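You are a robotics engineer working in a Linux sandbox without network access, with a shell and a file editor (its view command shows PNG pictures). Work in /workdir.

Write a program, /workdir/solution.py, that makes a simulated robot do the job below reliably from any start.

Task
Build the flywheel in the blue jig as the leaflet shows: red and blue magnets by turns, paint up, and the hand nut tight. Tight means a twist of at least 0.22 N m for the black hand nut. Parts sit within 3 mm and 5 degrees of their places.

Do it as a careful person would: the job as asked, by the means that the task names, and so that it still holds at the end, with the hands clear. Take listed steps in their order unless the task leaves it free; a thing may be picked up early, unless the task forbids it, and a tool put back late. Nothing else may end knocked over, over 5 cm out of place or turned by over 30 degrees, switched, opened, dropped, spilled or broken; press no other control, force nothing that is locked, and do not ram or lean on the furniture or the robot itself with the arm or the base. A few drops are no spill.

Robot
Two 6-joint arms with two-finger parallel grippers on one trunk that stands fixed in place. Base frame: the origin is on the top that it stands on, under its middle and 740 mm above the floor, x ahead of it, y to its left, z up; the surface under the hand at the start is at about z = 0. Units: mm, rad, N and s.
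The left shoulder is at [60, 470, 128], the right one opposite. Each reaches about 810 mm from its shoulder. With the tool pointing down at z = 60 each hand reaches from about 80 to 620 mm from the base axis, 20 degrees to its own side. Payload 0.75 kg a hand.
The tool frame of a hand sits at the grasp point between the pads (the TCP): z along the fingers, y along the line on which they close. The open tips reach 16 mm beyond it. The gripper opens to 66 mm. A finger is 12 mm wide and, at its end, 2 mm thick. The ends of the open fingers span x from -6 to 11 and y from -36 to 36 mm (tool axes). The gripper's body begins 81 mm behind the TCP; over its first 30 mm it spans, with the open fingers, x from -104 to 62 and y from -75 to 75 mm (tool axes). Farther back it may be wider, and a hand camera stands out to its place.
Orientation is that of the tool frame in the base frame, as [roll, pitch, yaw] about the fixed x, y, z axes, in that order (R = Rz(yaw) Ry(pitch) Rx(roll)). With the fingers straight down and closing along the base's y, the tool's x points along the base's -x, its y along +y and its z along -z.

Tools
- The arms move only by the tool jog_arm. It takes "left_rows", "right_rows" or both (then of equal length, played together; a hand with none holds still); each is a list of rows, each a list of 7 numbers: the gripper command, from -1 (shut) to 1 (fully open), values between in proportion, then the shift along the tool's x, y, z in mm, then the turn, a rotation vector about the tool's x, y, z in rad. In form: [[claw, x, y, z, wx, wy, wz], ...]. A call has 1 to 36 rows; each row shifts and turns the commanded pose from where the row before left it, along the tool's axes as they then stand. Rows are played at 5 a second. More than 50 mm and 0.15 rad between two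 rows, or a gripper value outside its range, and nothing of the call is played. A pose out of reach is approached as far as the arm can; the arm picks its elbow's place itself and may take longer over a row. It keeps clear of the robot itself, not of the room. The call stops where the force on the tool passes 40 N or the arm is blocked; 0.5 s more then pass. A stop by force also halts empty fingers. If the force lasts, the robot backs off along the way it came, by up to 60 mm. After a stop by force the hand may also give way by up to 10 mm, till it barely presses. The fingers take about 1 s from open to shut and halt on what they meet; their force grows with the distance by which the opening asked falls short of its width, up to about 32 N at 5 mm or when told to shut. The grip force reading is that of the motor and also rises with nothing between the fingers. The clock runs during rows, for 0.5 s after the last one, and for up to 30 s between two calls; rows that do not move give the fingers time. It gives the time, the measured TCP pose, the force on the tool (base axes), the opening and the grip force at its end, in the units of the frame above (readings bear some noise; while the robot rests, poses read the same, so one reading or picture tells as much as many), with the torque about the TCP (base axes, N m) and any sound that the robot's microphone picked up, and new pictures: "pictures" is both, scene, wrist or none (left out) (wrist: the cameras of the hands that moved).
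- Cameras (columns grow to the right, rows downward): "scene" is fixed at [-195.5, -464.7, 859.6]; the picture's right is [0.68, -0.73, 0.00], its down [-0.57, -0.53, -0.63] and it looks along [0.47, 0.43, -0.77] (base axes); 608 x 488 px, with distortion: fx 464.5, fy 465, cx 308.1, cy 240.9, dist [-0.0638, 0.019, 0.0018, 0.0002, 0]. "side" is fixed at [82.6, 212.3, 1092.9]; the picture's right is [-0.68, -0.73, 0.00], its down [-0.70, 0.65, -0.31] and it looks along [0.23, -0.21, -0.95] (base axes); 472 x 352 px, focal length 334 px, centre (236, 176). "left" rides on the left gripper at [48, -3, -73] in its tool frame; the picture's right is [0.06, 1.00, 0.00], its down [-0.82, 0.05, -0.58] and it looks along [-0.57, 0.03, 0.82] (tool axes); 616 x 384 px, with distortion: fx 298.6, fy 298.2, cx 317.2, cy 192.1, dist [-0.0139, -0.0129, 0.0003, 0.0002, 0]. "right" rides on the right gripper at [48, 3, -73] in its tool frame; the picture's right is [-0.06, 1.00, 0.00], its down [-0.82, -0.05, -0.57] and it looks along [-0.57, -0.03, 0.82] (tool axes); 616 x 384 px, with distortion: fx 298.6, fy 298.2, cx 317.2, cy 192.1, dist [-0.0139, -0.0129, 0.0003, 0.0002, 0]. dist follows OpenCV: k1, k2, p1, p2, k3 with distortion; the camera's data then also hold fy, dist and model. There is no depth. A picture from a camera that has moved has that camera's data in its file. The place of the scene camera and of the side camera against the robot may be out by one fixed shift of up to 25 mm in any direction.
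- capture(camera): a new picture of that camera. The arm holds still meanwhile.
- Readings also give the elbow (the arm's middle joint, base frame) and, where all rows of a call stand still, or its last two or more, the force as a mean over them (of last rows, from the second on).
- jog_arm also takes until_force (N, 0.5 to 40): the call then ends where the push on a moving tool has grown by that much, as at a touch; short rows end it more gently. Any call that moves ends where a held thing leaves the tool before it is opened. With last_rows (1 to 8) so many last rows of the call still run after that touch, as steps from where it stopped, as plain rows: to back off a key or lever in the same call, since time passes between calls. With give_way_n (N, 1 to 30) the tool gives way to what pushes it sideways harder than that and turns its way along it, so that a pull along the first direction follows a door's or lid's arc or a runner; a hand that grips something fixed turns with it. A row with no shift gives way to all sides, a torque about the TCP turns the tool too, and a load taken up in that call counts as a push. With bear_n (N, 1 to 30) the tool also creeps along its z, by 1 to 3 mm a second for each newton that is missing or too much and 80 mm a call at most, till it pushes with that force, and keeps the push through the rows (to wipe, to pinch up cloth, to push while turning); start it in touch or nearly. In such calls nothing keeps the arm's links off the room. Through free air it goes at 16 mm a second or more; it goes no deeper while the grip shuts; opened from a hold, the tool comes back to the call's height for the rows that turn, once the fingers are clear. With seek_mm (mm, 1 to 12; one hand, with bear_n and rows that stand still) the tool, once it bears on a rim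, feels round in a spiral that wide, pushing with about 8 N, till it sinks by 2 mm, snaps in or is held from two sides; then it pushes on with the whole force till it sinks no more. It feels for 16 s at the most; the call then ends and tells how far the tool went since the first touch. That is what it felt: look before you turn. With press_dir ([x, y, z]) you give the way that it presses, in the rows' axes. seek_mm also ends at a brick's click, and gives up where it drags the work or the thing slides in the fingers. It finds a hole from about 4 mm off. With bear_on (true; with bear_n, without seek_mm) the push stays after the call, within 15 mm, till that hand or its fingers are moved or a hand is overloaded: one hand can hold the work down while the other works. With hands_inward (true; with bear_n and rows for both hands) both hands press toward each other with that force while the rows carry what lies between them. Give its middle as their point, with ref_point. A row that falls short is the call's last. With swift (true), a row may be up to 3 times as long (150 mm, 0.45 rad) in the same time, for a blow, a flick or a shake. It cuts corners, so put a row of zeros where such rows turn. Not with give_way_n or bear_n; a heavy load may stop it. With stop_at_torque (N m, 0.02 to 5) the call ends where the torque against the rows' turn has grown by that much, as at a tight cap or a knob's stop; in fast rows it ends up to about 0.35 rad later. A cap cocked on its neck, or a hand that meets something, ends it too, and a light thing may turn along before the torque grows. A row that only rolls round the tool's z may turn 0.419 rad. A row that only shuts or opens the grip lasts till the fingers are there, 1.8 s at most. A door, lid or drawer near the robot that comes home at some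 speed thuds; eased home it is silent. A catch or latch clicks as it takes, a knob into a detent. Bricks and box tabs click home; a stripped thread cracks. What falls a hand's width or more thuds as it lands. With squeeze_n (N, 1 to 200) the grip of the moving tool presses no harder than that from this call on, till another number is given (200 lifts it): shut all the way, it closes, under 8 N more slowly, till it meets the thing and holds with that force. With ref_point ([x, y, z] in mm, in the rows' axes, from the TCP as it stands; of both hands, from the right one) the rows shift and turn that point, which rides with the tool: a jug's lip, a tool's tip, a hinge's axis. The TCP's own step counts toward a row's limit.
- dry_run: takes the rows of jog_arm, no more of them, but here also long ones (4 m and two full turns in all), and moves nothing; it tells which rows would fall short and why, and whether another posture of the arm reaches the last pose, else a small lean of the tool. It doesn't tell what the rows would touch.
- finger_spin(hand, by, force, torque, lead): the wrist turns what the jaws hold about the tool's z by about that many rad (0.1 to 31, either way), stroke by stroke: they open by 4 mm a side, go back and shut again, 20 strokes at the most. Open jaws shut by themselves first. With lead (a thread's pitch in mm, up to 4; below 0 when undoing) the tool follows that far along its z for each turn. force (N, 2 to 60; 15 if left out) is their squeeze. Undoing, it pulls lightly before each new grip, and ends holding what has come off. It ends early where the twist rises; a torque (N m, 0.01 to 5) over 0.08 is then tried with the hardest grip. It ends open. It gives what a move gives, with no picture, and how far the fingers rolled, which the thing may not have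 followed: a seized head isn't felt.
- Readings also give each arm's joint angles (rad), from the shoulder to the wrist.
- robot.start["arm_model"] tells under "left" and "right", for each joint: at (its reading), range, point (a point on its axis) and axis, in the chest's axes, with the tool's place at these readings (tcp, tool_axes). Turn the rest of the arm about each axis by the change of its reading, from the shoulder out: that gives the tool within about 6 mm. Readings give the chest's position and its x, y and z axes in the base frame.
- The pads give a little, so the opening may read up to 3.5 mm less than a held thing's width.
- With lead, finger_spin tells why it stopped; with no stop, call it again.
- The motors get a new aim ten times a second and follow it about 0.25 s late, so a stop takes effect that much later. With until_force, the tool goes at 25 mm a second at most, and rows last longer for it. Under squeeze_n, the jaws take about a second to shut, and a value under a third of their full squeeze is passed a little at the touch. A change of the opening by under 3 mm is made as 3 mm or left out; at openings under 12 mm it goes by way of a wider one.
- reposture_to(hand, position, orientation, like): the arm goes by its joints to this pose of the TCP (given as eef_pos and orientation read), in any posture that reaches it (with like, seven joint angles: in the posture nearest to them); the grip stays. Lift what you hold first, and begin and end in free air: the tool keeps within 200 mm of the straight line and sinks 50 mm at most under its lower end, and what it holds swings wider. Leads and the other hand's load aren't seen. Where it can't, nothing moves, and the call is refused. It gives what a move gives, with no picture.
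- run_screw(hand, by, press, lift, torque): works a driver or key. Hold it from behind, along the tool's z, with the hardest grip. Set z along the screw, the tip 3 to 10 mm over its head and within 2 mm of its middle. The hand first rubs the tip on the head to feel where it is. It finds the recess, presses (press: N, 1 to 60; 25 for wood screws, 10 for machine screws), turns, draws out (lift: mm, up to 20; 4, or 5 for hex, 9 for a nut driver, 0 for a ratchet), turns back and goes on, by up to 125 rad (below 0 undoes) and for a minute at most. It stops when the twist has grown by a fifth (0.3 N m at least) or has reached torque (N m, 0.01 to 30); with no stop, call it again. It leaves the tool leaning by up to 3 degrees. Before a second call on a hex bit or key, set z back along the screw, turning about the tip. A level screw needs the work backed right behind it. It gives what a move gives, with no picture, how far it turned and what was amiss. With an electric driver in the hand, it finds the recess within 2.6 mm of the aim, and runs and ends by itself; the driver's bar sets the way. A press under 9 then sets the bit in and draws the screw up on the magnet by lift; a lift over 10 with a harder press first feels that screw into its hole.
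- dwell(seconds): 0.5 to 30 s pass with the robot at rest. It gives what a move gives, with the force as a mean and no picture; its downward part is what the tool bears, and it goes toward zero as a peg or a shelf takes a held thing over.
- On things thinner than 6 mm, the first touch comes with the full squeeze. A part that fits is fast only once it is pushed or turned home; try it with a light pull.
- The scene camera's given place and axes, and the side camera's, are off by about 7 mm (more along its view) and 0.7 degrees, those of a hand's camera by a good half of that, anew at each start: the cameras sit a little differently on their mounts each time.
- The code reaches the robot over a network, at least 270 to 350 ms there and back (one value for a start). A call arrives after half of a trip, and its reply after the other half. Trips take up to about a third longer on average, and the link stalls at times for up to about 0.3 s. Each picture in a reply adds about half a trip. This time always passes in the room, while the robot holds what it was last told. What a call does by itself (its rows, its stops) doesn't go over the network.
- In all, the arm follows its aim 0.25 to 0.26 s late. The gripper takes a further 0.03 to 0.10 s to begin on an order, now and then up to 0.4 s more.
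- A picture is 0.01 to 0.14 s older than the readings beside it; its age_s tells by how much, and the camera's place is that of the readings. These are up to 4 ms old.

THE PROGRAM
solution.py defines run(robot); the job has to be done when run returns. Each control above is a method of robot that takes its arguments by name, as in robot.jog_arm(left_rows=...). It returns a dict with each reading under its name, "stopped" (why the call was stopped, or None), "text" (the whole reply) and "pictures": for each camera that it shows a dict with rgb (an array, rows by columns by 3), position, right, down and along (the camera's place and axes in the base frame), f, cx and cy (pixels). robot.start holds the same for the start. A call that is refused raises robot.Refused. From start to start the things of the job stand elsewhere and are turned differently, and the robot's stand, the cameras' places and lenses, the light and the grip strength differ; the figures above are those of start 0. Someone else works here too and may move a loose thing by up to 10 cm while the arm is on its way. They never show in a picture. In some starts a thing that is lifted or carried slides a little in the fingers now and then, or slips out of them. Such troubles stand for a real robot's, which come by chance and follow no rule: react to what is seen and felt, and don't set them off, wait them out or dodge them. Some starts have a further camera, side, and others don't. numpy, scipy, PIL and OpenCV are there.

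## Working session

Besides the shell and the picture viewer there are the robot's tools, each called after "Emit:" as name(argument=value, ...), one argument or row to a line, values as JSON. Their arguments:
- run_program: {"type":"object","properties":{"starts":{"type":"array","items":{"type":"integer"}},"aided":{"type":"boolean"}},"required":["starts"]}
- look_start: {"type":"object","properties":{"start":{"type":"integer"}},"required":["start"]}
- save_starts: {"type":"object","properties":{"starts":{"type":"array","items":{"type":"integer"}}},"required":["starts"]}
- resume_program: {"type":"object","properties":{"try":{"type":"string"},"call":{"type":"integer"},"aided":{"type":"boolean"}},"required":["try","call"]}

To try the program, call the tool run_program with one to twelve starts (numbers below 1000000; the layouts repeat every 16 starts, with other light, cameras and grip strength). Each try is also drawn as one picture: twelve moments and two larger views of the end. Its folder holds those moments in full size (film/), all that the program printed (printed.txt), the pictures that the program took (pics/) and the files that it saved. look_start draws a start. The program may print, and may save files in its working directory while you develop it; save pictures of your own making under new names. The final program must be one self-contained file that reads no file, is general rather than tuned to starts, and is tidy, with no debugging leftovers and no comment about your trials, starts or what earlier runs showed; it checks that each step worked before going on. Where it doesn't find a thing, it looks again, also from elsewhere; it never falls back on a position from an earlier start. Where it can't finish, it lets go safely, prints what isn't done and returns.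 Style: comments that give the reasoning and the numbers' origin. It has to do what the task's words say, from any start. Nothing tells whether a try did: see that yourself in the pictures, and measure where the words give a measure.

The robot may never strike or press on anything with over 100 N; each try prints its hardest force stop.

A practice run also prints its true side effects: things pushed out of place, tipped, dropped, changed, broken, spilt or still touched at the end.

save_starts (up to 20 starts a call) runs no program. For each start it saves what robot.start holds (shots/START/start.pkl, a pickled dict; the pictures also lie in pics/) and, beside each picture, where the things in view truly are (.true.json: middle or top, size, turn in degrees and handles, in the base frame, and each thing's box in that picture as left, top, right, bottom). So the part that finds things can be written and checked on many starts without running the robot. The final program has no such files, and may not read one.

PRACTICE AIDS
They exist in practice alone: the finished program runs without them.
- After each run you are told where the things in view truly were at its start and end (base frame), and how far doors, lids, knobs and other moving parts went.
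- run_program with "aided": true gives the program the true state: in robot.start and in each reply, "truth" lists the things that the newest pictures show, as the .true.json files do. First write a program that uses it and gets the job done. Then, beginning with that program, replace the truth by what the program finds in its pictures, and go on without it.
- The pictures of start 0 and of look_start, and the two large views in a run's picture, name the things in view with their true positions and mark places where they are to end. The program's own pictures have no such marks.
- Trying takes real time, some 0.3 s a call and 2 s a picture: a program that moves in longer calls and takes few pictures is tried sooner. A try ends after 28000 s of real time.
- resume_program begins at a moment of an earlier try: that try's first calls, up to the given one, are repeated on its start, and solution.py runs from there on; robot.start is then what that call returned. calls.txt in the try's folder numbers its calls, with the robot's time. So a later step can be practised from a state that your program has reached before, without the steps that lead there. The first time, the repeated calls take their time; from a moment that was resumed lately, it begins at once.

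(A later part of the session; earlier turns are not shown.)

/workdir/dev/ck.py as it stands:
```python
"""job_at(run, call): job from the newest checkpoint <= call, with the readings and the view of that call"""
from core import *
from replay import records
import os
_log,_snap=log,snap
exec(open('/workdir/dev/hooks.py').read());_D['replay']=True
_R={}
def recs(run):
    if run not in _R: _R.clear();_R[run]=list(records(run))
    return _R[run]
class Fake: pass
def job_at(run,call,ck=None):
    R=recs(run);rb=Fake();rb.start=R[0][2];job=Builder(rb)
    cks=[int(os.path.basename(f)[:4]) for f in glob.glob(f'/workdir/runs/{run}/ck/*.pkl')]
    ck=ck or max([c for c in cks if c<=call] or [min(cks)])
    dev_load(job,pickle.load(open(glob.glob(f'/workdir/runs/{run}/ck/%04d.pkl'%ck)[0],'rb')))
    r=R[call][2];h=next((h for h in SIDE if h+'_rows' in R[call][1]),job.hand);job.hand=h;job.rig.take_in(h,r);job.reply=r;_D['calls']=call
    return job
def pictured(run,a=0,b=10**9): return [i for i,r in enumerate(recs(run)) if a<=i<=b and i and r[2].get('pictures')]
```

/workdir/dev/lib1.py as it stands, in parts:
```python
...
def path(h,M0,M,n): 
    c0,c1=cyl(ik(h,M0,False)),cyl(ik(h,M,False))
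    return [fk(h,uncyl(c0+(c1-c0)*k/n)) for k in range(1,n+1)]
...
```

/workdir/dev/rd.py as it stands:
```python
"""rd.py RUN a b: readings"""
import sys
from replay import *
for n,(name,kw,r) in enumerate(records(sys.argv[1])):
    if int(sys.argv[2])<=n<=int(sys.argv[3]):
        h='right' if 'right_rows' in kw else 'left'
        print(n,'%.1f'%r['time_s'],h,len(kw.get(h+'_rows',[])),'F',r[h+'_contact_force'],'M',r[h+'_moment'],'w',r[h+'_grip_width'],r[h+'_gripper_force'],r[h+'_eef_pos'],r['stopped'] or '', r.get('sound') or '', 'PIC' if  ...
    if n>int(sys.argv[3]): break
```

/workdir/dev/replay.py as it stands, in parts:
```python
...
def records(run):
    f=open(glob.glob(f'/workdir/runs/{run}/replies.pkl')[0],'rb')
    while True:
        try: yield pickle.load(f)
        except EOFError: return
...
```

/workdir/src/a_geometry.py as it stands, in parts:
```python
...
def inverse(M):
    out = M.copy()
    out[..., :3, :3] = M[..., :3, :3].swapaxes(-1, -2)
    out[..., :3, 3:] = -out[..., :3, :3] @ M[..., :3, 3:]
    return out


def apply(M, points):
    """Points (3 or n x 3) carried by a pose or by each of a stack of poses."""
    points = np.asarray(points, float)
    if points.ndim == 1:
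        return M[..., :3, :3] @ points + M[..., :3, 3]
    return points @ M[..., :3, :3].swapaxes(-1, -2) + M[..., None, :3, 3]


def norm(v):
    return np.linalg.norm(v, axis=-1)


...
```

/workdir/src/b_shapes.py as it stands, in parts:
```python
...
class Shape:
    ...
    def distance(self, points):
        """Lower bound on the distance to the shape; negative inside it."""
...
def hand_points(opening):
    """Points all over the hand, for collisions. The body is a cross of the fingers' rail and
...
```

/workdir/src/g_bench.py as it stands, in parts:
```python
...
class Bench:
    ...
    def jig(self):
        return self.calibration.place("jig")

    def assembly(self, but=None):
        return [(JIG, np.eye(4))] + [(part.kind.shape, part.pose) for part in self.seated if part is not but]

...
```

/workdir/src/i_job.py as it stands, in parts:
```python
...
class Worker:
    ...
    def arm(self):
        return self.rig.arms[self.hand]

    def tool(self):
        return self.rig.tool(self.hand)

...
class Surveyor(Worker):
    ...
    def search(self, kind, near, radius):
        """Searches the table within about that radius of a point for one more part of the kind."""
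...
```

View /tmp/m.png

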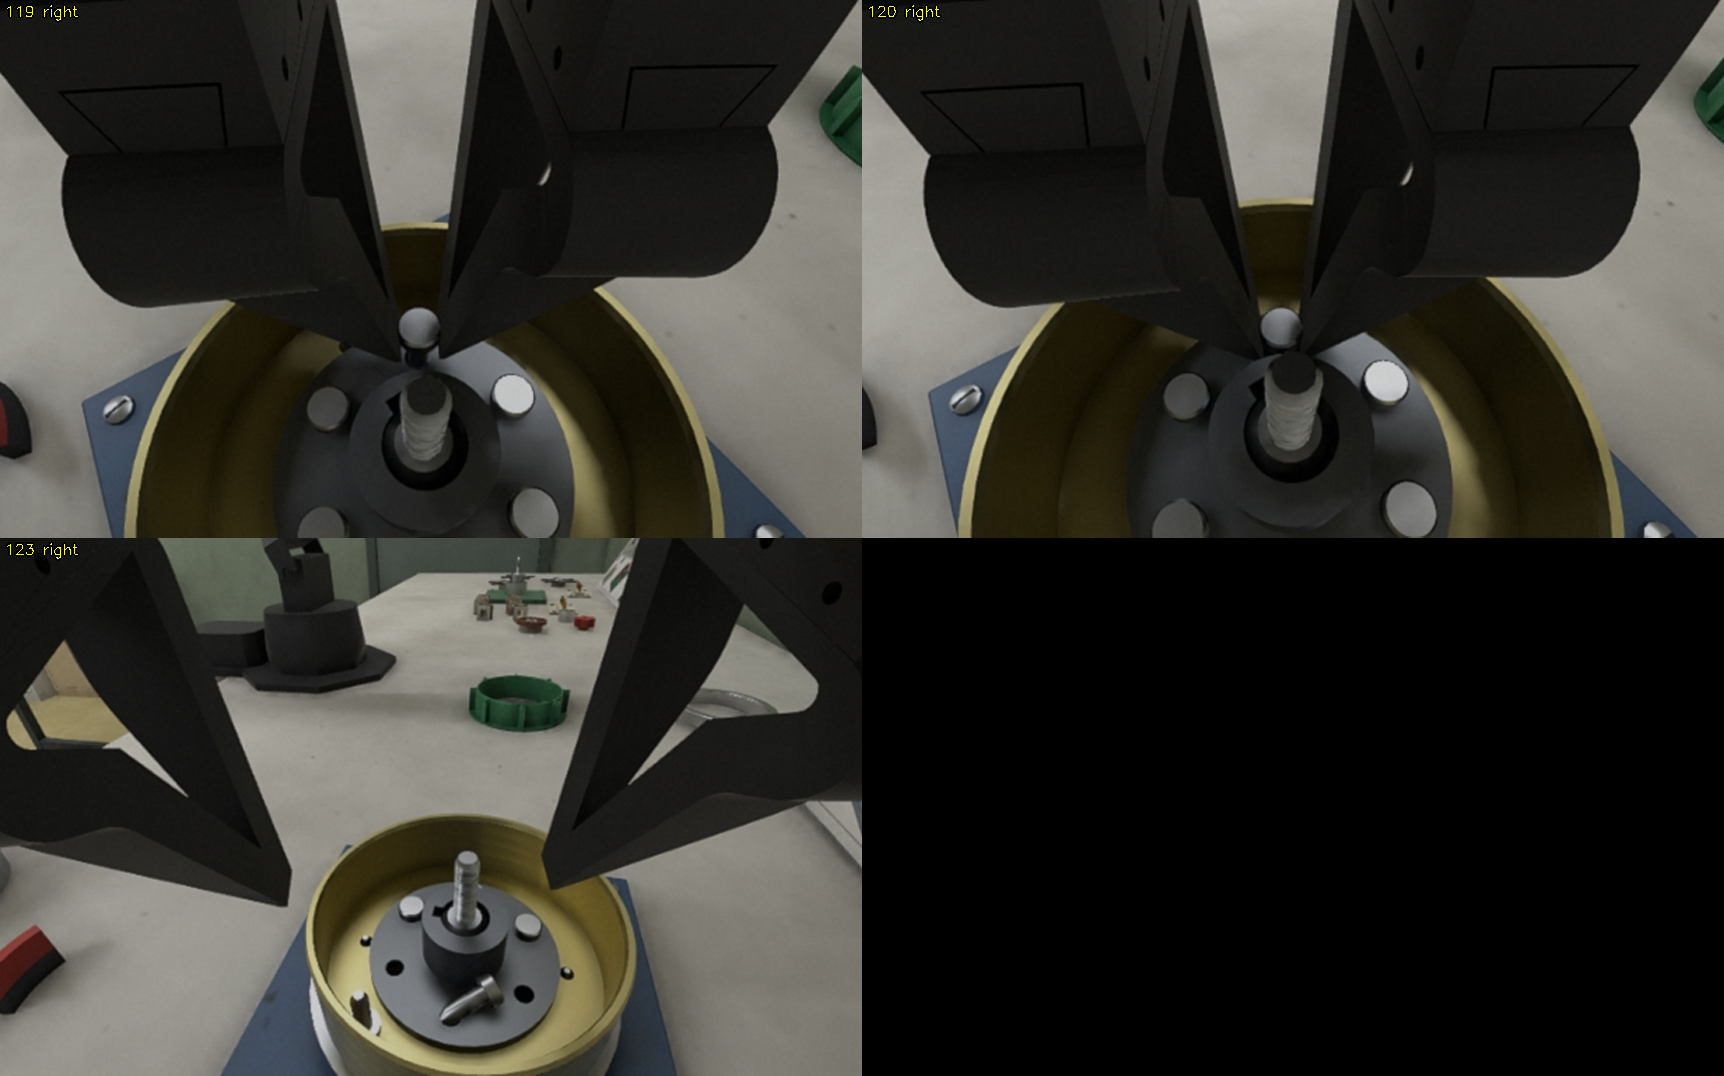

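```bash
cd /workdir/dev; export OMP_NUM_THREADS=1; cat > rel.py <<'E'
"""rel.py RUNGLOB: TCP jump at each release"""
import sys,glob,os,re,numpy as np
from replay import *
for run in sorted(glob.glob('/workdir/runs/'+sys.argv[1])):
    nm=os.path.basename(run);prev=None;out=[]
    for n,(name,kw,r) in enumerate(records(nm)):
        if n and name=='jog_arm':
            h='right' if 'right_rows' in kw else 'left'
            if len(kw[h+'_rows'])==1 and prev[h+'_gripper_force']>15 and r[h+'_grip_width']>prev[h+'_grip_width']+2:
                d=np.subtract(r[h+'_eef_pos'],prev[h+'_eef_pos']);f=np.subtract(r[h+'_contact_force'],prev[h+'_contact_force'])
                if r[h+'_eef_pos'][2]>48 and prev[h+'_grip_width']<12: out.append('%d:w%.0f %.1f/%.0fN%s'%(n,prev[h+'_grip_width'],np.linalg.norm(d),np.linalg.norm(f),'*' if np.linalg.norm(d)>1.2 else ''))
        prev=r
    print(nm[-3:],' '.join(out))
E
python3 rel.py '018*'
```

```text
100 41:w4 0.6/9N 70:w10 0.8/4N 119:w10 0.3/8N 131:w9 0.3/8N 144:w9 0.3/7N 158:w9 0.2/7N 171:w10 0.4/4N 185:w1 1.6/10N* 212:w5 1.3/1N* 231:w5 1.1/7N 245:w5 0.5/1N 261:w5 0.1/13N 274:w5 2.9/3N* 296:w5 2.5/9N* 310:w5 0.9/16N 325:w5 0.8/38N 339:w6 2.6/5N*
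101 43:w4 1.5/5N* 76:w9 1.7/6N* 89:w9 1.0/3N 103:w9 0.6/7N 117:w9 0.7/3N 131:w9 1.0/1N
102 42:w4 1.7/5N* 69:w10 1.0/4N 83:w10 1.0/4N 95:w10 2.0/3N* 111:w10 0.6/2N 124:w10 0.4/2N 138:w9 0.3/1N 162:w2 1.4/5N* 175:w5 0.8/3N 187:w5 2.8/8N* 200:w5 2.1/3N* 266:w12 0.4/5N 300:w12 0.6/4N
103 40:w4 0.4/3N 66:w10 9.6/10N*
104 48:w4 0.4/4N 80:w10 3.2/8N* 94:w10 1.7/8N* 107:w10 1.4/2N* 120:w10 1.1/14N 162:w10 0.1/26N 176:w10 0.3/3N 189:w2 2.2/15N* 203:w5 1.4/4N* 216:w5 1.3/9N* 234:w5 0.4/4N 249:w5 0.3/9N 263:w5 0.6/1N 277:w5 0.6/2N 291:w5 1.0/2N 305:w5 2.1/13N* 319:w6 2.2/33N*
109 41:w4 0.8/11N 87:w10 0.6/12N 102:w10 0.2/6N 117:w10 0.9/7N 129:w10 1.8/5N* 143:w10 0.2/7N 155:w10 0.7/5N 160:w7 0.2/2N 174:w2 1.9/3N* 189:w5 0.3/5N 202:w5 0.4/11N 218:w5 0.9/9N 232:w5 0.2/4N 245:w5 0.1/7N 291:w5 0.1/8N 307:w5 0.5/14N
110 42:w4 0.2/8N 70:w10 2.3/3N* 83:w10 0.6/2N 105:w10 1.3/7N* 118:w10 1.5/5N* 132:w10 0.5/3N 275:w10 0.6/6N 287:w1 3.4/3N* 301:w5 0.8/1N 314:w5 1.9/5N* 327:w5 0.8/1N 351:w5 0.7/2N 363:w5 1.8/6N* 376:w5 0.7/6N 388:w5 0.5/21N 402:w5 0.6/3N
111 41:w4 1.6/5N* 78:w9 2.3/23N* 91:w9 1.9/11N* 106:w9 0.6/25N 129:w9 2.6/4N* 142:w10 0.8/22N 157:w10 1.2/7N* 172:w1 1.7/6N* 186:w5 0.5/2N 215:w5 3.1/1N* 230:w5 2.5/8N* 365:w5 1.7/3N* 378:w5 0.5/12N 390:w5 0.4/5N 435:w5 1.9/4N* 461:w5 3.6/6N* 475:w6 1.4/10N*
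t96 40:w4 1.8/4N* 69:w9 0.5/9N 81:w9 2.6/3N* 94:w9 1.0/12N 107:w9 1.8/22N* 121:w9 2.6/15N* 230:w9 2.4/9N*
t97 44:w4 1.4/3N* 61:w7 2.0/6N* 74:w10 0.4/4N 87:w9 1.0/2N 100:w10 0.5/5N 113:w10 0.2/7N 139:w9 4.3/5N* 202:w10 0.4/2N 289:w2 1.3/2N* 330:w2 0.5/5N 371:w2 0.1/5N 411:w2 0.6/9N
t98 43:w4 0.2/9N 69:w10 1.0/3N 83:w10 2.2/1N* 96:w9 0.3/2N 109:w10 1.7/1N* 122:w10 0.3/6N 149:w9 0.9/1N 174:w1 1.6/2N* 188:w5 1.1/3N 202:w5 0.4/1N 215:w5 0.5/1N 229:w5 0.4/1N 241:w5 0.6/2N 255:w5 0.4/2N 290:w5 0.3/0N
t99 43:w4 1.7/4N* 69:w10 2.5/10N* 83:w10 0.5/3N 96:w10 0.9/5N 119:w10 1.4/2N* 131:w10 0.8/4N
```

```bash
cd /workdir/dev; export OMP_NUM_THREADS=1; ls ../runs/018_start96 ; python3 - <<'E'
from replay import *
import collections,glob,os
for n,(name,kw,r) in enumerate(records('018_start96')):
    if n==121: print(r['text'][:700]); print([k for k in r]); break
for run in sorted(glob.glob('/workdir/runs/018*')):
    o=[]
    for n,(name,kw,r) in enumerate(records(os.path.basename(run))):
        for k in r:
            if 'sound' in k or 'hear' in k: o.append((n,r[k]))
    print(run[-3:],o)
E
```

```text
calls.txt
ck
film
film.png
out.txt
pics
printed.txt
replies.pkl
snaps
solution.py
time_s: 425.9
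left_eef_pos: [293.1, 472.5, 198.2]
left_orientation: [-3.14, -0.018, -3.098]
left_contact_force: [0.2, -0.5, -0.6]
left_mean force: [-0.1, -0.06, 0.05]
left_moment: [0.0, 0.0, -0.01]
left_grip_width: 66.0
left_gripper_force: 0.0
left_joint angles: [-0.012, -0.4, 0.0, 2.068, 0.002, 1.491, 0.03]
left_elbow: [-2.0, 468.9, 427.9]
right_eef_pos: [297.2, 19.0, 60.8]
right_orientation: [3.14, 0.089, -0.522]
right_contact_force: [-7.7, -14.0, -0.3]
right_mean force: [-2.97, -5.63, 2.89]
right_moment: [0.21, -0.24, 0.02]
right_grip_width: 15.4
right_gripper_force: 0.0
right_joint angles: [1.086, 0.744, 0.0, 0.991, 0.091, 1.405, -1.548]
right_elbow: [175.1, -250.9, 308.9]
right joints a
['stopped', 'text', 'time_s', 'left_eef_pos', 'left_orientation', 'left_contact_force', 'left_mean force', 'left_moment', 'left_grip_width', 'left_gripper_force', 'left_joint angles', 'left_elbow', 'right_eef_pos', 'right_orientation', 'right_contact_force', 'right_mean force', 'right_moment', 'right_grip_width', 'right_gripper_force', 'right_joint angles', 'right_elbow', "right joints allow a turn about the tool's z of", 'chest position', 'chest axes', 'truth', 'pictures']
100 []
101 []
102 [(319, 'thud, thud')]
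103 []
104 []
109 []
110 []
111 []
t96 []
t97 []
t98 []
t99 []
```

```bash
cd /workdir/dev; export OMP_NUM_THREADS=1; python3 rd.py 018_start102 280 294; python3 rd.py 018_start102 314 328;  awk '$1>=140' ../runs/018_start102/out.txt | grep "truth" | grep -v "red mag" | cut -c1-100 | awk '$1>200' | head -70
```

```text
280 1083.0 right 20 F [4.3, 5.9, 0.2] M [-0.19, 0.16, -0.18] w 65.7 0.0 [285.6, -249.9, 103.7]   PIC
281 1087.8 right 12 F [-5.9, -5.3, -3.2] M [0.12, -0.29, 0.01] w 65.7 0.1 [312.1, -243.0, 118.9]   PIC
282 1097.3 right 21 F [9.1, 3.7, 0.3] M [-0.04, 0.24, 0.08] w 65.7 0.0 [329.7, -268.7, 114.7]   PIC
283 1103.2 right 23 F [-0.1, -0.8, 4.0] M [-0.16, 0.25, 0.02] w 16.0 0.1 [326.2, -242.0, 87.4]   PIC
284 1105.2 right 4 F [0.9, 1.7, 4.6] M [-0.24, 0.16, 0.04] w 16.0 0.2 [326.4, -242.6, 69.8]   
285 1111.1 right 1 F [-0.4, -1.4, 5.9] M [-0.15, 0.04, 0.2] w 12.2 33.2 [326.4, -242.8, 68.9]   
286 1112.7 right 1 F [-0.4, -0.3, 3.7] M [-0.19, 0.14, 0.07] w 20.1 0.0 [326.3, -242.7, 68.8]   
287 1114.7 right 6 F [0.9, 1.4, -7.0] M [0.15, -0.25, -0.03] w 20.1 0.0 [325.4, -243.4, 114.2]   
288 1123.3 right 33 F [-2.9, -2.7, -0.1] M [-0.03, -0.08, 0.0] w 65.4 0.1 [328.5, -238.4, 118.6]   PIC
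289 1132.5 right 21 F [7.6, 3.9, -0.5] M [-0.14, 0.19, 0.15] w 65.4 0.0 [326.3, -266.7, 113.8]   PIC
290 1138.4 right 23 F [0.1, 0.4, 4.2] M [-0.17, 0.23, -0.02] w 16.0 0.0 [318.3, -242.9, 87.1]   PIC
291 1140.5 right 4 F [0.6, 1.3, 4.7] M [-0.12, 0.29, -0.02] w 16.0 0.0 [319.4, -243.3, 70.1]   
292 1146.4 right 1 F [2.5, 1.0, 5.4] M [-0.25, 0.06, 0.05] w 12.2 32.8 [319.4, -243.2, 69.7]   
293 1147.6 right 1 F [1.3, 0.3, 3.1] M [-0.18, 0.12, 0.04] w 20.1 0.1 [319.1, -243.6, 69.3]   
294 1149.7 right 6 F [1.1, 0.7, -5.8] M [0.23, -0.17, -0.04] w 20.1 0.0 [317.4, -245.1, 114.4]   
314 1305.8 right 3 F [0.3, -0.1, 1.2] M [0.21, -0.17, -0.02] w 66.1 0.1 [272.5, -179.9, 116.9]   PIC
315 1315.6 right 23 F [5.2, 9.0, 0.0] M [-0.3, 0.06, 0.0] w 66.1 0.1 [255.1, -207.5, 114.4]   PIC
316 1321.0 right 21 F [0.9, 1.6, 3.6] M [-0.26, 0.12, 0.04] w 16.7 0.0 [273.3, -194.7, 92.3]   PIC
317 1323.0 right 4 F [0.9, 1.3, 4.2] M [-0.25, 0.11, 0.02] w 16.7 0.0 [273.0, -192.6, 72.7]   
318 1328.9 right 1 F [-0.7, 0.9, 6.1] M [-0.14, -0.03, -0.01] w 12.5 33.0 [271.4, -192.2, 71.5]   
319 1330.2 right 1 F [-1.4, -2.4, 2.6] M [-0.11, 0.1, -0.02] w 20.5 0.0 [272.1, -192.7, 71.5]   
320 1332.2 right 6 F [0.5, 0.5, -5.9] M [0.23, -0.19, -0.01] w 20.5 0.0 [271.0, -192.9, 118.6]   
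321 1341.6 right 36 F [6.3, 8.5, -0.3] M [-0.27, 0.11, 0.06] w 66.1 0.1 [271.6, -193.1, 119.9]   
322 1342.7 right 1 F [7.0, 7.9, 0.2] M [-0.24, 0.12, 0.08] w 66.1 0.2 [271.5, -193.2, 119.9]   PIC
323 1352.3 right 21 F [3.8, 8.8, -0.5] M [-0.21, 0.18, -0.15] w 66.1 0.0 [243.7, -203.1, 112.3]   PIC
324 1358.0 right 22 F [0.5, 1.4, 3.7] M [-0.2, 0.15, 0.01] w 16.3 0.0 [272.7, -200.0, 94.0]   PIC
325 1360.1 right 5 F [1.7, 0.5, 4.7] M [-0.2, 0.11, 0.04] w 16.3 0.0 [271.1, -198.5, 75.4]   
326 1366.0 right 1 F [-0.4, -1.5, 2.7] M [0.2, -0.33, 0.14] w 12.5 33.1 [272.4, -198.5, 74.8]   
327 1367.3 right 1 F [-0.3, -0.1, 1.9] M [0.15, -0.26, 0.03] w 20.5 0.1 [271.9, -198.4, 74.6]   
328 1369.5 right 6 F [0.9, 0.5, -4.8] M [0.22, -0.1, 0.03] w 20.5 0.1 [271.0, -199.7, 121.0]   
265 997 ~       truth magnet cage [321.0, -190.0, 47.0] yaw 3.0 tilt 0
266 998 ~       truth steel rivet [343.0, -204.0, 33.0] yaw -69.0 tilt 0
285 1111 ~       truth steel rivet [342.0, -186.0, 43.0] yaw 154.0 tilt 85
285 1111 ~       truth steel rivet [227.0, -213.0, 4.0] yaw 62.0 tilt 80
285 1111 ~       truth steel rivet [319.0, -168.0, 43.0] yaw -46.0 tilt 81
285 1111 ~       truth steel rivet [349.0, -199.0, 42.0] yaw -93.0 tilt 90
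285 1111 ~       truth steel rivet [305.0, -211.0, 43.0] yaw 143.0 tilt 80
285 1111 ~       truth steel rivet [299.0, -169.0, 42.0] yaw 54.0 tilt 91
292 1146 ~       truth steel rivet [350.0, -198.0, 42.0] yaw -118.0 tilt 91
292 1146 ~       truth steel rivet [295.0, -179.0, 43.0] yaw -111.0 tilt 80
292 1146 ~       truth steel rivet [337.0, -218.0, 43.0] yaw -65.0 tilt 82
292 1146 ~       truth steel rivet [323.0, -218.0, 43.0] yaw -32.0 tilt 80
292 1146 ~       truth steel rivet [289.0, -207.0, 42.0] yaw 56.0 tilt 73
299 1182 ~       truth steel rivet [350.0, -197.0, 42.0] yaw -118.0 tilt 91
299 1182 ~       truth steel rivet [337.0, -218.0, 43.0] yaw -62.0 tilt 81
299 1182 ~       truth steel rivet [323.0, -217.0, 43.0] yaw -32.0 tilt 80
299 1182 ~       truth steel rivet [289.0, -207.0, 42.0] yaw 48.0 tilt 74
318 1329 ~       truth steel rivet [314.0, -170.0, 67.0] yaw 120.0 tilt 96
318 1329 ~       truth steel rivet [303.0, -177.0, 44.0] yaw 150.0 tilt 83
318 1329 ~       truth steel rivet [433.0, -222.0, 30.0] yaw 107.0 tilt 100
318 1329 ~       truth steel rivet [411.0, -230.0, 18.0] yaw 97.0 tilt 59
318 1329 ~       truth steel rivet [314.0, -227.0, 45.0] yaw -24.0 tilt 35
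318 1329 ~       truth magnet cage [319.0, -190.0, 47.0] yaw 4.0 tilt 0
319 1330 ~       truth steel rivet [310.0, -153.0, 40.0] yaw 169.0 tilt 61
319 1330 ~       truth steel rivet [300.0, -184.0, 43.0] yaw 130.0 tilt 80
319 1330 ~       truth steel rivet [477.0, -319.0, 4.0] yaw -162.0 tilt 80
319 1330 ~       truth steel rivet [479.0, -165.0, 4.0] yaw -112.0 tilt 80
319 1330 ~       truth steel rivet [315.0, -227.0, 41.0] yaw -8.0 tilt 61
320 1332 ~       truth steel rivet [478.0, -318.0, 4.0] yaw 113.0 tilt 80
326 1366 ~       truth steel rivet [324.0, -152.0, 41.0] yaw -42.0 tilt 63
326 1366 ~       truth steel rivet [301.0, -184.0, 43.0] yaw 88.0 tilt 80
326 1366 ~       truth steel rivet [325.0, -227.0, 41.0] yaw -53.0 tilt 68
336 1401 ~       truth steel rivet [324.0, -152.0, 41.0] yaw -43.0 tilt 64
```

```bash
cd /workdir/dev; export OMP_NUM_THREADS=1; cat > agit.py <<'E'
"""agit.py RUNGLOB: calls in which seated rivets turned (listed in consecutive replies)"""
import sys,glob,os,re,numpy as np,collections
from replay import *
stat=collections.defaultdict(list)
for run in sorted(glob.glob('/workdir/runs/'+sys.argv[1])):
    nm=os.path.basename(run);prev={};jig=None;pr=None
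    L=collections.defaultdict(str)
    for l in open(run+'/out.txt'):
        if 'truth' not in l: L[int(l.split()[0])]+=l if l[0].isdigit() else ''
    kind=''
    for n,(name,kw,r) in enumerate(records(nm)):
        cur={}
        for t in r.get('truth') or []:
            c=np.array(t['centre'])
            if t['name']=='fw jig' : jig=c
            if t['name']=='flywheel hub' and c[2]==46: jig=c
        for t in r.get('truth') or []:
            c=np.array(t['centre'])
            if t['name']=='steel rivet' and jig is not None and np.hypot(*(c-jig)[:2])<32 and c[2]==33: cur[int(np.degrees(np.arctan2(*(c-jig)[1::-1]))%360//60)]=t['yaw']
        d={k:round((cur[k]-prev[k]+180)%360-180) for k in cur if k in prev}
        if d and n:
            h='right' if 'right_rows' in kw else 'left'
            ev='release' if len(kw[h+'_rows'])==1 and pr[h+'_gripper_force']>15 else 'sink' if 'sink to' in L[n] else 'enter' if 'depth' in L[n] else 'press' if 'pressed' in L[n] else 'other'
            stat[kind,ev].append(max(map(abs,d.values())))
            if max(map(abs,d.values()))>6: print(nm[-3:],n,kind,ev,d)
        m=re.search(r'PART (\w+( magnet)?)',L[n]);kind=m[1].split()[-1] if m else kind
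        prev=cur;pr=r
for k,v in sorted(stat.items()): print(k,len(v),np.percentile(v,[50,75,90,100]))
E
python3 agit.py '018*'
```

```text
100 296 magnet release {0: -30, 1: 141, 5: 40}
100 310 magnet release {0: -24, 1: 7, 5: -3}
104 176 rivet release {0: -4, 1: 17, 4: -4, 2: 37, 3: -90}
109 190 magnet other {4: 17, 2: 0, 3: -1, 1: 0, 0: -1, 5: 5}
109 245 magnet release {4: 7, 2: 4, 3: -10, 1: 3, 0: 3, 5: 3}
110 388 magnet release {4: 37, 3: -19, 2: 22, 1: -23, 0: -33}
111 230 magnet release {1: -40, 4: -52, 0: -40, 2: -38, 5: -82, 3: -6}
111 461 magnet release {1: 0, 4: -16, 0: 0, 2: 6, 5: 7, 3: 4}
111 462 magnet other {1: 36, 4: -12, 0: 26, 2: 19, 5: 35, 3: 23}
t97 139 rivet release {1: 24, 4: 0, 0: 14}
t98 83 rivet release {1: -38}
t99 212 rivet other {3: 0, 1: 10, 0: 0, 4: 0, 2: 0}
('bar', 'enter') 3 [0. 0. 0. 0.]
('bar', 'other') 23 [0. 0. 0. 0.]
('bar', 'release') 2 [0. 0. 0. 0.]
('bar', 'sink') 2 [0. 0. 0. 0.]
('cage', 'enter') 86 [0. 0. 0. 1.]
('cage', 'other') 341 [0. 0. 0. 4.]
('cage', 'press') 12 [0. 0. 0. 1.]
('cage', 'release') 29 [0. 0. 0. 1.]
('cage', 'sink') 120 [0. 0. 1. 4.]
('liner', 'enter') 3 [0. 0. 0. 0.]
('liner', 'other') 33 [0. 0. 0. 0.]
('liner', 'release') 3 [0. 0. 0. 0.]
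('liner', 'sink') 4 [0. 0. 0. 0.]
('magnet', 'enter') 80 [0. 0. 0. 0.]
('magnet', 'other') 1040 [ 0.  0.  0. 36.]
('magnet', 'press') 5 [0. 0. 0. 0.]
('magnet', 'release') 89 [  0.   0.   0. 141.]
('magnet', 'sink') 96 [0. 0. 0. 1.]
('nut', 'enter') 2 [0. 0. 0. 0.]
('nut', 'other') 170 [0. 0. 0. 0.]
('nut', 'release') 18 [0. 0. 0. 0.]
('rivet', 'enter') 53 [0. 0. 1. 1.]
('rivet', 'other') 1180 [ 0.  0.  0. 10.]
('rivet', 'release') 97 [ 0.  0.  1. 90.]
('rivet', 'sink') 52 [0. 0. 1. 1.]
```

```bash
cd /workdir/dev; export OMP_NUM_THREADS=1; cat > agit2.py <<'E'
import sys,glob,os,re,numpy as np,collections
from ck import *
for run in sorted(glob.glob('/workdir/runs/'+sys.argv[1])):
    nm=os.path.basename(run);R=recs(nm);jig=None;Y=[]
    for n,(name,kw,r) in enumerate(R):
        for t in r.get('truth') or []:
            if t['name']=='flywheel hub' and t['centre'][2]==46: jig=np.array(t['centre'])
        cur={}
        for t in r.get('truth') or []:
            c=np.array(t['centre'])
            if t['name']=='steel rivet' and jig is not None and np.hypot(*(c-jig)[:2])<32 and c[2]==33: cur[int(np.degrees(np.arctan2(*(c-jig)[1::-1]))%360//60)]=t['yaw']
        Y.append(cur)
    for n,(name,kw,r) in enumerate(R):
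        if not n or name!='jog_arm' or jig is None: continue
        h='right' if 'right_rows' in kw else 'left';pr=R[n-1][2]
        if not(len(kw[h+'_rows'])==1 and pr[h+'_gripper_force']>15 and r[h+'_grip_width']>pr[h+'_grip_width']+2): continue
        job=job_at(nm,n-1);t0=inverse(job.bench.jig())@job.tool();w0=job.arm.opening
        if not job.held or norm(t0[:2,3])>60 or job.held.kind.name in('cup','hub','nut'): continue
        job=job_at(nm,n,ck=max(int(os.path.basename(f)[:4]) for f in glob.glob(run+'/ck/*.pkl') if int(os.path.basename(f)[:4])<n));t=inverse(job.bench.jig())@job.tool()
        cl=lambda t,w:min((s.distance(apply(inverse(p)@t,hand_points(w))).min(),i) for i,(s,p) in enumerate(job.bench.assembly()))
        d=[]
        for k in range(6):
            a=[y[k] for y in Y[max(0,n-14):n] if k in y];b=[y[k] for y in Y[n:n+12] if k in y]
            if a and b: d.append(abs((b[min(1,len(b)-1)]-a[-1]+180)%360-180))
        hp=inverse(job.bench.jig())@job.tool()
        z=[x['centre'][2] for x in pr['truth'] if norm((np.array(x['centre'])-jig)[:2]-apply(t0,(4,0,10))[:2])<6 and job.held.kind.name.split()[-1] in x['name']]
        print(nm[-3:],n,job.held.kind.name[-6:],'z',z,'cl %.1f(%d) still %.1f after %.1f'%(*cl(t0,w0),cl(t0,job.arm.opening)[0],cl(t,job.arm.opening)[0]),'jump',(t-t0)[:3,3].round(1),'dF %.0f'%norm(np.subtract(r[h+'_contact_force'],pr[h+'_contact_force'])),'AG' if d and max(d)>6 else '', max(d) if d else None)
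E
python3 agit2.py '018*'
```

```text
100 70 rivet z [38.0] cl 1.2(2) still 2.1 after 1.3 jump [-0.   0.  -0.8] dF 4  None
100 119 rivet z [39.0] cl 2.2(2) still 2.1 after 1.8 jump [ 0.  -0.1 -0.3] dF 8  0.0
100 131 rivet z [39.0] cl 2.0(2) still 3.1 after 2.8 jump [-0.1 -0.1 -0.3] dF 8  0.0
100 144 rivet z [37.0] cl 1.4(2) still 1.4 after 1.1 jump [ 0.  -0.1 -0.3] dF 7  0.0
100 158 rivet z [37.0] cl 1.4(2) still 1.3 after 1.1 jump [ 0.  -0.  -0.2] dF 7  0.0
100 171 rivet z [37.0] cl 1.0(2) still 0.9 after 0.5 jump [ 0.  -0.  -0.4] dF 4  0.0
100 185 cage z [] cl 3.7(1) still 2.2 after 1.3 jump [-0.6  0.2 -1.5] dF 10  0.0
100 212 magnet z [64.0] cl 2.4(1) still 2.4 after 1.2 jump [-0.3  0.2 -1.2] dF 1  0.0
100 231 magnet z [60.0] cl 2.1(1) still 2.1 after 1.1 jump [ 0.  -0.2 -1.1] dF 7  0.0
100 245 magnet z [61.0] cl 2.6(1) still 2.6 after 2.1 jump [-0.1 -0.1 -0.5] dF 1  0.0
100 261 magnet z [59.0] cl 1.3(1) still 1.4 after 1.5 jump [ 0.1 -0.   0.1] dF 13  0.0
100 274 magnet z [57.0] cl 2.0(1) still 0.6 after 1.7 jump [-2.3  1.6 -0.9] dF 3  0.0
100 296 magnet z [60.0] cl 1.9(1) still 0.2 after 1.3 jump [2.4 0.5 0.4] dF 9 AG 141.0
100 310 magnet z [58.0] cl 0.9(1) still 0.8 after 1.2 jump [0.8 0.1 0.4] dF 16 AG 24.0
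100 325 magnet z [] cl 1.3(1) still 1.1 after 1.6 jump [-0.1 -0.6  0.5] dF 38  0.0
100 339 liner z [] cl 2.5(9) still 1.4 after 0.7 jump [ 1.5  1.2 -1.8] dF 5  0.0
100 354 bar z [] cl 6.6(0) still 9.1 after 8.6 jump [ 0.4 -0.3  0. ] dF 12  0.0
101 76 rivet z [38.0] cl 2.7(2) still 2.7 after 0.9 jump [-0.  -0.2 -1.7] dF 6  None
101 89 rivet z [38.0] cl 1.6(2) still 1.6 after 0.7 jump [-0.3 -0.1 -0.9] dF 3  0.0
101 103 rivet z [37.0] cl 1.4(2) still 1.4 after 1.0 jump [ 0.5 -0.2 -0.4] dF 7  1.0
101 117 rivet z [40.0] cl 1.6(2) still 1.9 after 1.6 jump [ 0.2 -0.6  0.3] dF 3  0.0
101 131 rivet z [38.0] cl 1.0(2) still 2.2 after 2.1 jump [-0.5  0.4 -0.8] dF 1  0.0
102 69 rivet z [37.0] cl 2.7(2) still 2.6 after 1.6 jump [ 0.  -0.3 -1. ] dF 4  None
102 83 rivet z [35.0] cl 1.4(2) still 1.3 after 1.1 jump [ 1.  -0.1 -0.2] dF 4  0.0
102 95 rivet z [35.0] cl 0.8(2) still 0.7 after 0.6 jump [-1.1  1.7 -0.1] dF 3  1.0
102 111 rivet z [37.0] cl 1.0(2) still 1.5 after 1.0 jump [-0.1 -0.4 -0.5] dF 2  0.0
102 124 rivet z [35.0] cl 1.1(2) still 1.0 after 0.9 jump [ 0.3  0.3 -0.1] dF 2  1.0
102 138 rivet z [34.0] cl 1.7(2) still 1.6 after 1.3 jump [-0.1  0.  -0.3] dF 1  0.0
102 162 cage z [] cl 3.2(1) still 1.6 after 1.9 jump [-0.4  0.5 -1.3] dF 5  0.0
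102 175 magnet z [61.0] cl 2.5(1) still 2.5 after 1.8 jump [-0.2 -0.4 -0.7] dF 3  0.0
102 187 magnet z [61.0] cl 2.6(1) still 2.5 after 0.3 jump [-0.1 -1.6 -2.4] dF 8  0.0
102 200 magnet z [60.0] cl 1.9(1) still 1.8 after 0.5 jump [ 1.3 -0.9 -1.4] dF 3  0.0
103 66 rivet z [35.0] cl 0.7(2) still 0.6 after 5.6 jump [2.1 1.6 9.2] dF 10  None
104 80 rivet z [38.0] cl 0.5(2) still 0.5 after 0.7 jump [ 3.2 -0.3  0.2] dF 8  None
104 94 rivet z [39.0] cl 1.6(2) still 2.6 after 1.1 jump [ 0.6  0.1 -1.6] dF 8  1.0
104 107 rivet z [39.0] cl 2.5(2) still 2.4 after 1.3 jump [ 0.6  0.7 -1. ] dF 2  0.0
104 120 rivet z [37.0] cl 1.2(2) still 1.1 after 1.0 jump [-0.9  0.7 -0.1] dF 14  1.0
104 162 rivet z [37.0] cl 0.4(2) still 0.4 after 0.4 jump [-0.1  0.   0. ] dF 26  1.0
104 176 rivet z [38.0] cl 1.4(2) still 1.3 after 1.0 jump [-0.1  0.2 -0.2] dF 3 AG 90.0
104 189 cage z [] cl 3.4(1) still 0.9 after 3.0 jump [ 1.2  1.9 -0.1] dF 15  0.0
104 203 magnet z [62.0] cl 2.7(1) still 2.7 after 1.4 jump [-0.2  0.1 -1.4] dF 4  0.0
104 216 magnet z [61.0] cl 1.7(1) still 1.7 after 0.6 jump [ 0.1 -0.5 -1.2] dF 9  0.0
104 234 magnet z [61.0] cl 2.4(1) still 2.4 after 2.3 jump [ 0.2 -0.3 -0.1] dF 4  0.0
104 249 magnet z [58.0] cl 1.7(1) still 1.8 after 1.5 jump [ 0.   0.2 -0.2] dF 9  0.0
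104 263 magnet z [61.0] cl 2.8(1) still 2.8 after 3.1 jump [ 0.4 -0.3  0.3] dF 1  0.0
104 277 magnet z [62.0] cl 2.8(1) still 2.8 after 2.3 jump [-0.3 -0.1 -0.5] dF 2  0.0
104 291 magnet z [64.0] cl 4.0(1) still 4.0 after 3.5 jump [ 0.8 -0.5 -0.4] dF 2  0.0
104 305 magnet z [] cl 1.9(1) still 1.2 after 2.3 jump [-1.8 -0.1  1. ] dF 13  1.0
104 319 liner z [] cl 0.7(9) still 0.7 after 1.4 jump [0.7 2.  0.7] dF 33  0.0
104 334 bar z [] cl 6.6(0) still 8.0 after 6.3 jump [-0.7  0.4 -1.8] dF 2  0.0
109 87 rivet z [36.0] cl 1.0(2) still 1.0 after 1.2 jump [ 0.4 -0.4  0.2] dF 12  None
109 102 rivet z [36.0] cl 1.9(2) still 1.9 after 1.7 jump [ 0.  -0.1 -0.2] dF 6  0.0
109 117 rivet z [37.0] cl 2.5(2) still 2.4 after 2.2 jump [-0.8 -0.3  0.4] dF 7  0.0
109 129 rivet z [36.0] cl 1.1(2) still 1.0 after 1.2 jump [-1.4  1.1  0.2] dF 5  1.0
109 143 rivet z [41.0] cl 2.3(2) still 2.4 after 2.2 jump [ 0.  -0.2 -0. ] dF 7  0.0
109 155 rivet z [43.0] cl 1.8(2) still 1.8 after 1.3 jump [-0.5  0.3 -0.3] dF 5  1.0
109 174 cage z [] cl 3.7(1) still 1.2 after 2.9 jump [ 1.8  0.2 -0.5] dF 3  0.0
109 189 magnet z [59.0] cl 1.1(1) still 1.1 after 0.8 jump [-0.   0.  -0.3] dF 5 AG 17.0
109 202 magnet z [61.0] cl 2.3(1) still 2.1 after 2.0 jump [-0.3 -0.3 -0.1] dF 11  0.0
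109 218 magnet z [61.0] cl 2.4(1) still 2.1 after 1.3 jump [ 0.2 -0.2 -0.9] dF 9  0.0
109 232 magnet z [59.0] cl 1.0(1) still 0.9 after 1.1 jump [-0.1 -0.1  0.2] dF 4  0.0
109 245 magnet z [59.0] cl 0.8(1) still 0.8 after 0.8 jump [ 0.1 -0.  -0. ] dF 7 AG 10.0
109 291 magnet z [56.0] cl 1.7(1) still 1.7 after 1.8 jump [-0.   0.1  0.1] dF 8  0.0
109 307 magnet z [] cl 1.3(1) still 1.3 after 1.3 jump [ 0.5 -0.1  0. ] dF 14  0.0
110 70 rivet z [38.0] cl 2.5(2) still 2.4 after 0.1 jump [-0.2  0.1 -2.3] dF 3  None
110 83 rivet z [38.0] cl 0.6(2) still 1.8 after 1.3 jump [-0.3 -0.  -0.5] dF 2  0.0
110 105 rivet z [38.0] cl 1.8(2) still 1.8 after 0.5 jump [-0.3 -0.2 -1.3] dF 7  0.0
110 118 rivet z [38.0] cl 1.3(2) still 2.0 after 0.5 jump [-0.2 -0.2 -1.5] dF 5  0.0
110 132 rivet z [37.0] cl 1.9(2) still 2.3 after 1.7 jump [-0.2 -0.  -0.5] dF 3  0.0
110 275 rivet z [36.0] cl 0.8(2) still 0.7 after 0.5 jump [ 0.4  0.3 -0.3] dF 6  1.0
110 287 cage z [] cl 2.5(1) still 0.9 after 0.4 jump [-1.7  0.2 -2.9] dF 3  0.0
110 301 magnet z [62.0] cl 1.9(1) still 1.9 after 1.2 jump [-0.2 -0.2 -0.7] dF 1  0.0
110 314 magnet z [60.0] cl 2.0(1) still 2.1 after 0.3 jump [ 0.7  0.3 -1.7] dF 5  0.0
110 327 magnet z [60.0] cl 1.9(1) still 1.6 after 1.2 jump [-0.6  0.3 -0.4] dF 1  0.0
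110 351 magnet z [62.0] cl 2.6(1) still 2.7 after 1.9 jump [-0.1 -0.  -0.7] dF 2  0.0
110 363 magnet z [] cl 3.6(1) still 3.6 after 1.9 jump [ 0.1  0.7 -1.7] dF 6  0.0
110 376 magnet z [60.0] cl 1.6(1) still 1.1 after 0.5 jump [-0.1 -0.3 -0.6] dF 6  0.0
110 388 magnet z [59.0] cl 1.8(1) still -0.1 after -0.0 jump [ 0.4  0.3 -0. ] dF 21 AG 37.0
110 402 magnet z [61.0] cl 1.4(1) still 1.4 after 1.0 jump [-0.4  0.1 -0.4] dF 3  0.0
111 78 rivet z [37.0] cl 0.5(2) still 0.4 after 0.2 jump [ 2.  -1.2  0.1] dF 23  None
111 91 rivet z [35.0] cl 0.9(2) still 0.9 after 0.6 jump [-1.7  0.9 -0.2] dF 11  1.0
111 106 rivet z [36.0] cl 0.6(2) still 0.6 after 0.4 jump [ 0.6  0.1 -0.2] dF 25  0.0
111 129 rivet z [40.0] cl 1.8(2) still 2.8 after 1.6 jump [ 0.2  0.2 -2.6] dF 4  0.0
111 142 rivet z [38.0] cl 1.0(2) still 2.4 after 2.5 jump [-0.1  0.4  0.7] dF 22  0.0
111 157 rivet z [37.0] cl 0.8(2) still 0.7 after 0.8 jump [0.3 1.2 0.1] dF 7  1.0
111 172 cage z [] cl 2.5(1) still 0.4 after 1.2 jump [ 1.2  0.8 -0.8] dF 6  1.0
111 186 magnet z [60.0] cl 2.5(1) still 2.1 after 1.6 jump [ 0.2  0.  -0.5] dF 2  0.0
111 215 magnet z [59.0] cl 2.0(1) still 0.2 after 2.0 jump [ 3.1  0.1 -0.2] dF 1  0.0
111 230 magnet z [61.0] cl 1.7(1) still 1.7 after 1.0 jump [ 1.2  0.  -2.1] dF 8 AG 82.0
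111 365 magnet z [61.0] cl 2.7(1) still 2.7 after 1.1 jump [ 0.3  0.5 -1.6] dF 3  0.0
111 378 magnet z [59.0] cl 1.4(1) still 1.4 after 1.8 jump [ 0.3 -0.2  0.4] dF 12  0.0
111 390 magnet z [60.0] cl 1.7(1) still 1.7 after 1.4 jump [ 0.2 -0.2 -0.3] dF 5  0.0
111 435 magnet z [] cl 2.5(1) still 1.9 after 0.1 jump [-0.1  0.6 -1.8] dF 4  1.0
111 461 magnet z [59.0] cl 0.9(1) still 0.9 after 1.1 jump [-2.6 -2.2 -1.2] dF 6 AG 42.0
111 475 liner z [] cl 1.7(17) still 0.8 after 1.2 jump [-1.2 -0.6 -0.2] dF 10  0.0
t96 69 rivet z [37.0] cl 0.4(2) still 0.3 after 0.3 jump [ 0.5 -0.1 -0. ] dF 9  None
t96 81 rivet z [39.0] cl 2.1(2) still 3.2 after 1.0 jump [ 0.7 -0.4 -2.5] dF 3  0.0
t96 94 rivet z [36.0] cl 0.8(2) still 0.8 after -0.2 jump [-0.1 -0.2 -1. ] dF 12  0.0
t96 107 rivet z [35.0] cl 0.5(2) still 0.4 after 0.6 jump [-1.   1.6  0.2] dF 22  0.0
t96 121 rivet z [37.0] cl 2.2(2) still 2.1 after 0.8 jump [ 1.7 -1.6 -1.4] dF 15  4.0
t96 230 rivet z [39.0] cl 2.5(2) still 2.9 after 0.8 jump [-0.6 -1.1 -2. ] dF 9  0.0
t97 74 rivet z [36.0] cl 2.0(2) still 1.9 after 1.7 jump [-0.3  0.1 -0.2] dF 4  None
t97 87 rivet z [38.0] cl 2.4(2) still 2.3 after 1.3 jump [-0.1 -0.1 -1. ] dF 2  0.0
t97 100 rivet z [37.0] cl 1.9(2) still 1.9 after 1.7 jump [-0.4  0.3 -0.2] dF 5  0.0
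t97 113 rivet z [37.0] cl 1.9(2) still 1.9 after 1.7 jump [ 0.1 -0.1 -0.2] dF 7  1.0
t97 139 rivet z [36.0] cl 1.4(2) still 1.4 after 1.9 jump [ 4.  -1.1  1.4] dF 5 AG 24.0
t97 202 rivet z [41.0] cl 2.4(2) still 2.3 after 1.9 jump [ 0.  -0.2 -0.4] dF 2  0.0
t97 289 cage z [] cl 3.7(1) still 2.5 after 1.7 jump [-0.   0.4 -1.3] dF 2  0.0
t97 330 cage z [] cl 3.4(1) still 1.9 after 2.3 jump [ 0.3 -0.3 -0.2] dF 5  1.0
t97 371 cage z [] cl 3.3(1) still 1.3 after 1.3 jump [-0.  -0.  -0.1] dF 5  0.0
t97 411 cage z [] cl 2.6(1) still 1.0 after 1.0 jump [ 0.5 -0.3 -0. ] dF 9  0.0
t98 69 rivet z [36.0] cl 1.1(2) still 1.1 after 0.6 jump [ 0.6 -0.6 -0.5] dF 3  None
t98 83 rivet z [37.0] cl 1.3(2) still 1.2 after 1.8 jump [-0.2  2.1  0.6] dF 1 AG 38.0
t98 96 rivet z [38.0] cl 2.0(2) still 2.0 after 1.7 jump [-0.1 -0.1 -0.3] dF 2  0.0
t98 109 rivet z [36.0] cl 0.8(2) still 0.7 after 0.7 jump [-0.7  1.6  0.1] dF 1  1.0
t98 122 rivet z [37.0] cl 2.3(2) still 2.2 after 2.1 jump [ 0.2 -0.2 -0.1] dF 6  0.0
t98 149 rivet z [38.0] cl 2.2(2) still 2.2 after 1.3 jump [-0.2  0.2 -0.8] dF 1  0.0
t98 174 cage z [] cl 3.2(1) still 1.7 after 1.3 jump [-0.4  0.6 -1.4] dF 2  0.0
t98 188 magnet z [61.0] cl 1.5(1) still 0.9 after 0.8 jump [-0.4  1.  -0. ] dF 3  0.0
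t98 202 magnet z [61.0] cl 1.0(1) still 0.9 after 0.6 jump [-0.1 -0.2 -0.3] dF 1  0.0
t98 215 magnet z [61.0] cl 2.4(1) still 2.5 after 1.9 jump [-0.1 -0.1 -0.5] dF 1  0.0
t98 229 magnet z [62.0] cl 3.1(1) still 3.1 after 2.7 jump [-0.   0.  -0.4] dF 1  0.0
t98 241 magnet z [] cl 2.0(1) still 2.0 after 1.5 jump [-0.3 -0.1 -0.5] dF 2  0.0
t98 255 magnet z [62.0] cl 2.0(1) still 2.0 after 1.7 jump [-0.1 -0.2 -0.3] dF 2  0.0
t98 290 magnet z [58.0] cl 1.8(1) still 1.8 after 1.5 jump [ 0.1 -0.  -0.3] dF 0  0.0
t99 69 rivet z [35.0] cl 0.6(2) still 0.5 after 0.7 jump [ 2.5 -0.1  0.2] dF 10  None
t99 83 rivet z [38.0] cl 1.4(2) still 1.3 after 0.8 jump [-0.1 -0.  -0.5] dF 3  0.0
t99 96 rivet z [37.0] cl 1.9(2) still 1.9 after 1.0 jump [ 0.  -0.  -0.9] dF 5  0.0
t99 119 rivet z [39.0] cl 3.3(2) still 3.2 after 2.0 jump [ 0.  -0.7 -1.2] dF 2  0.0
t99 131 rivet z [37.0] cl 2.3(2) still 2.3 after 1.6 jump [-0.3  0.1 -0.7] dF 4  0.0
```

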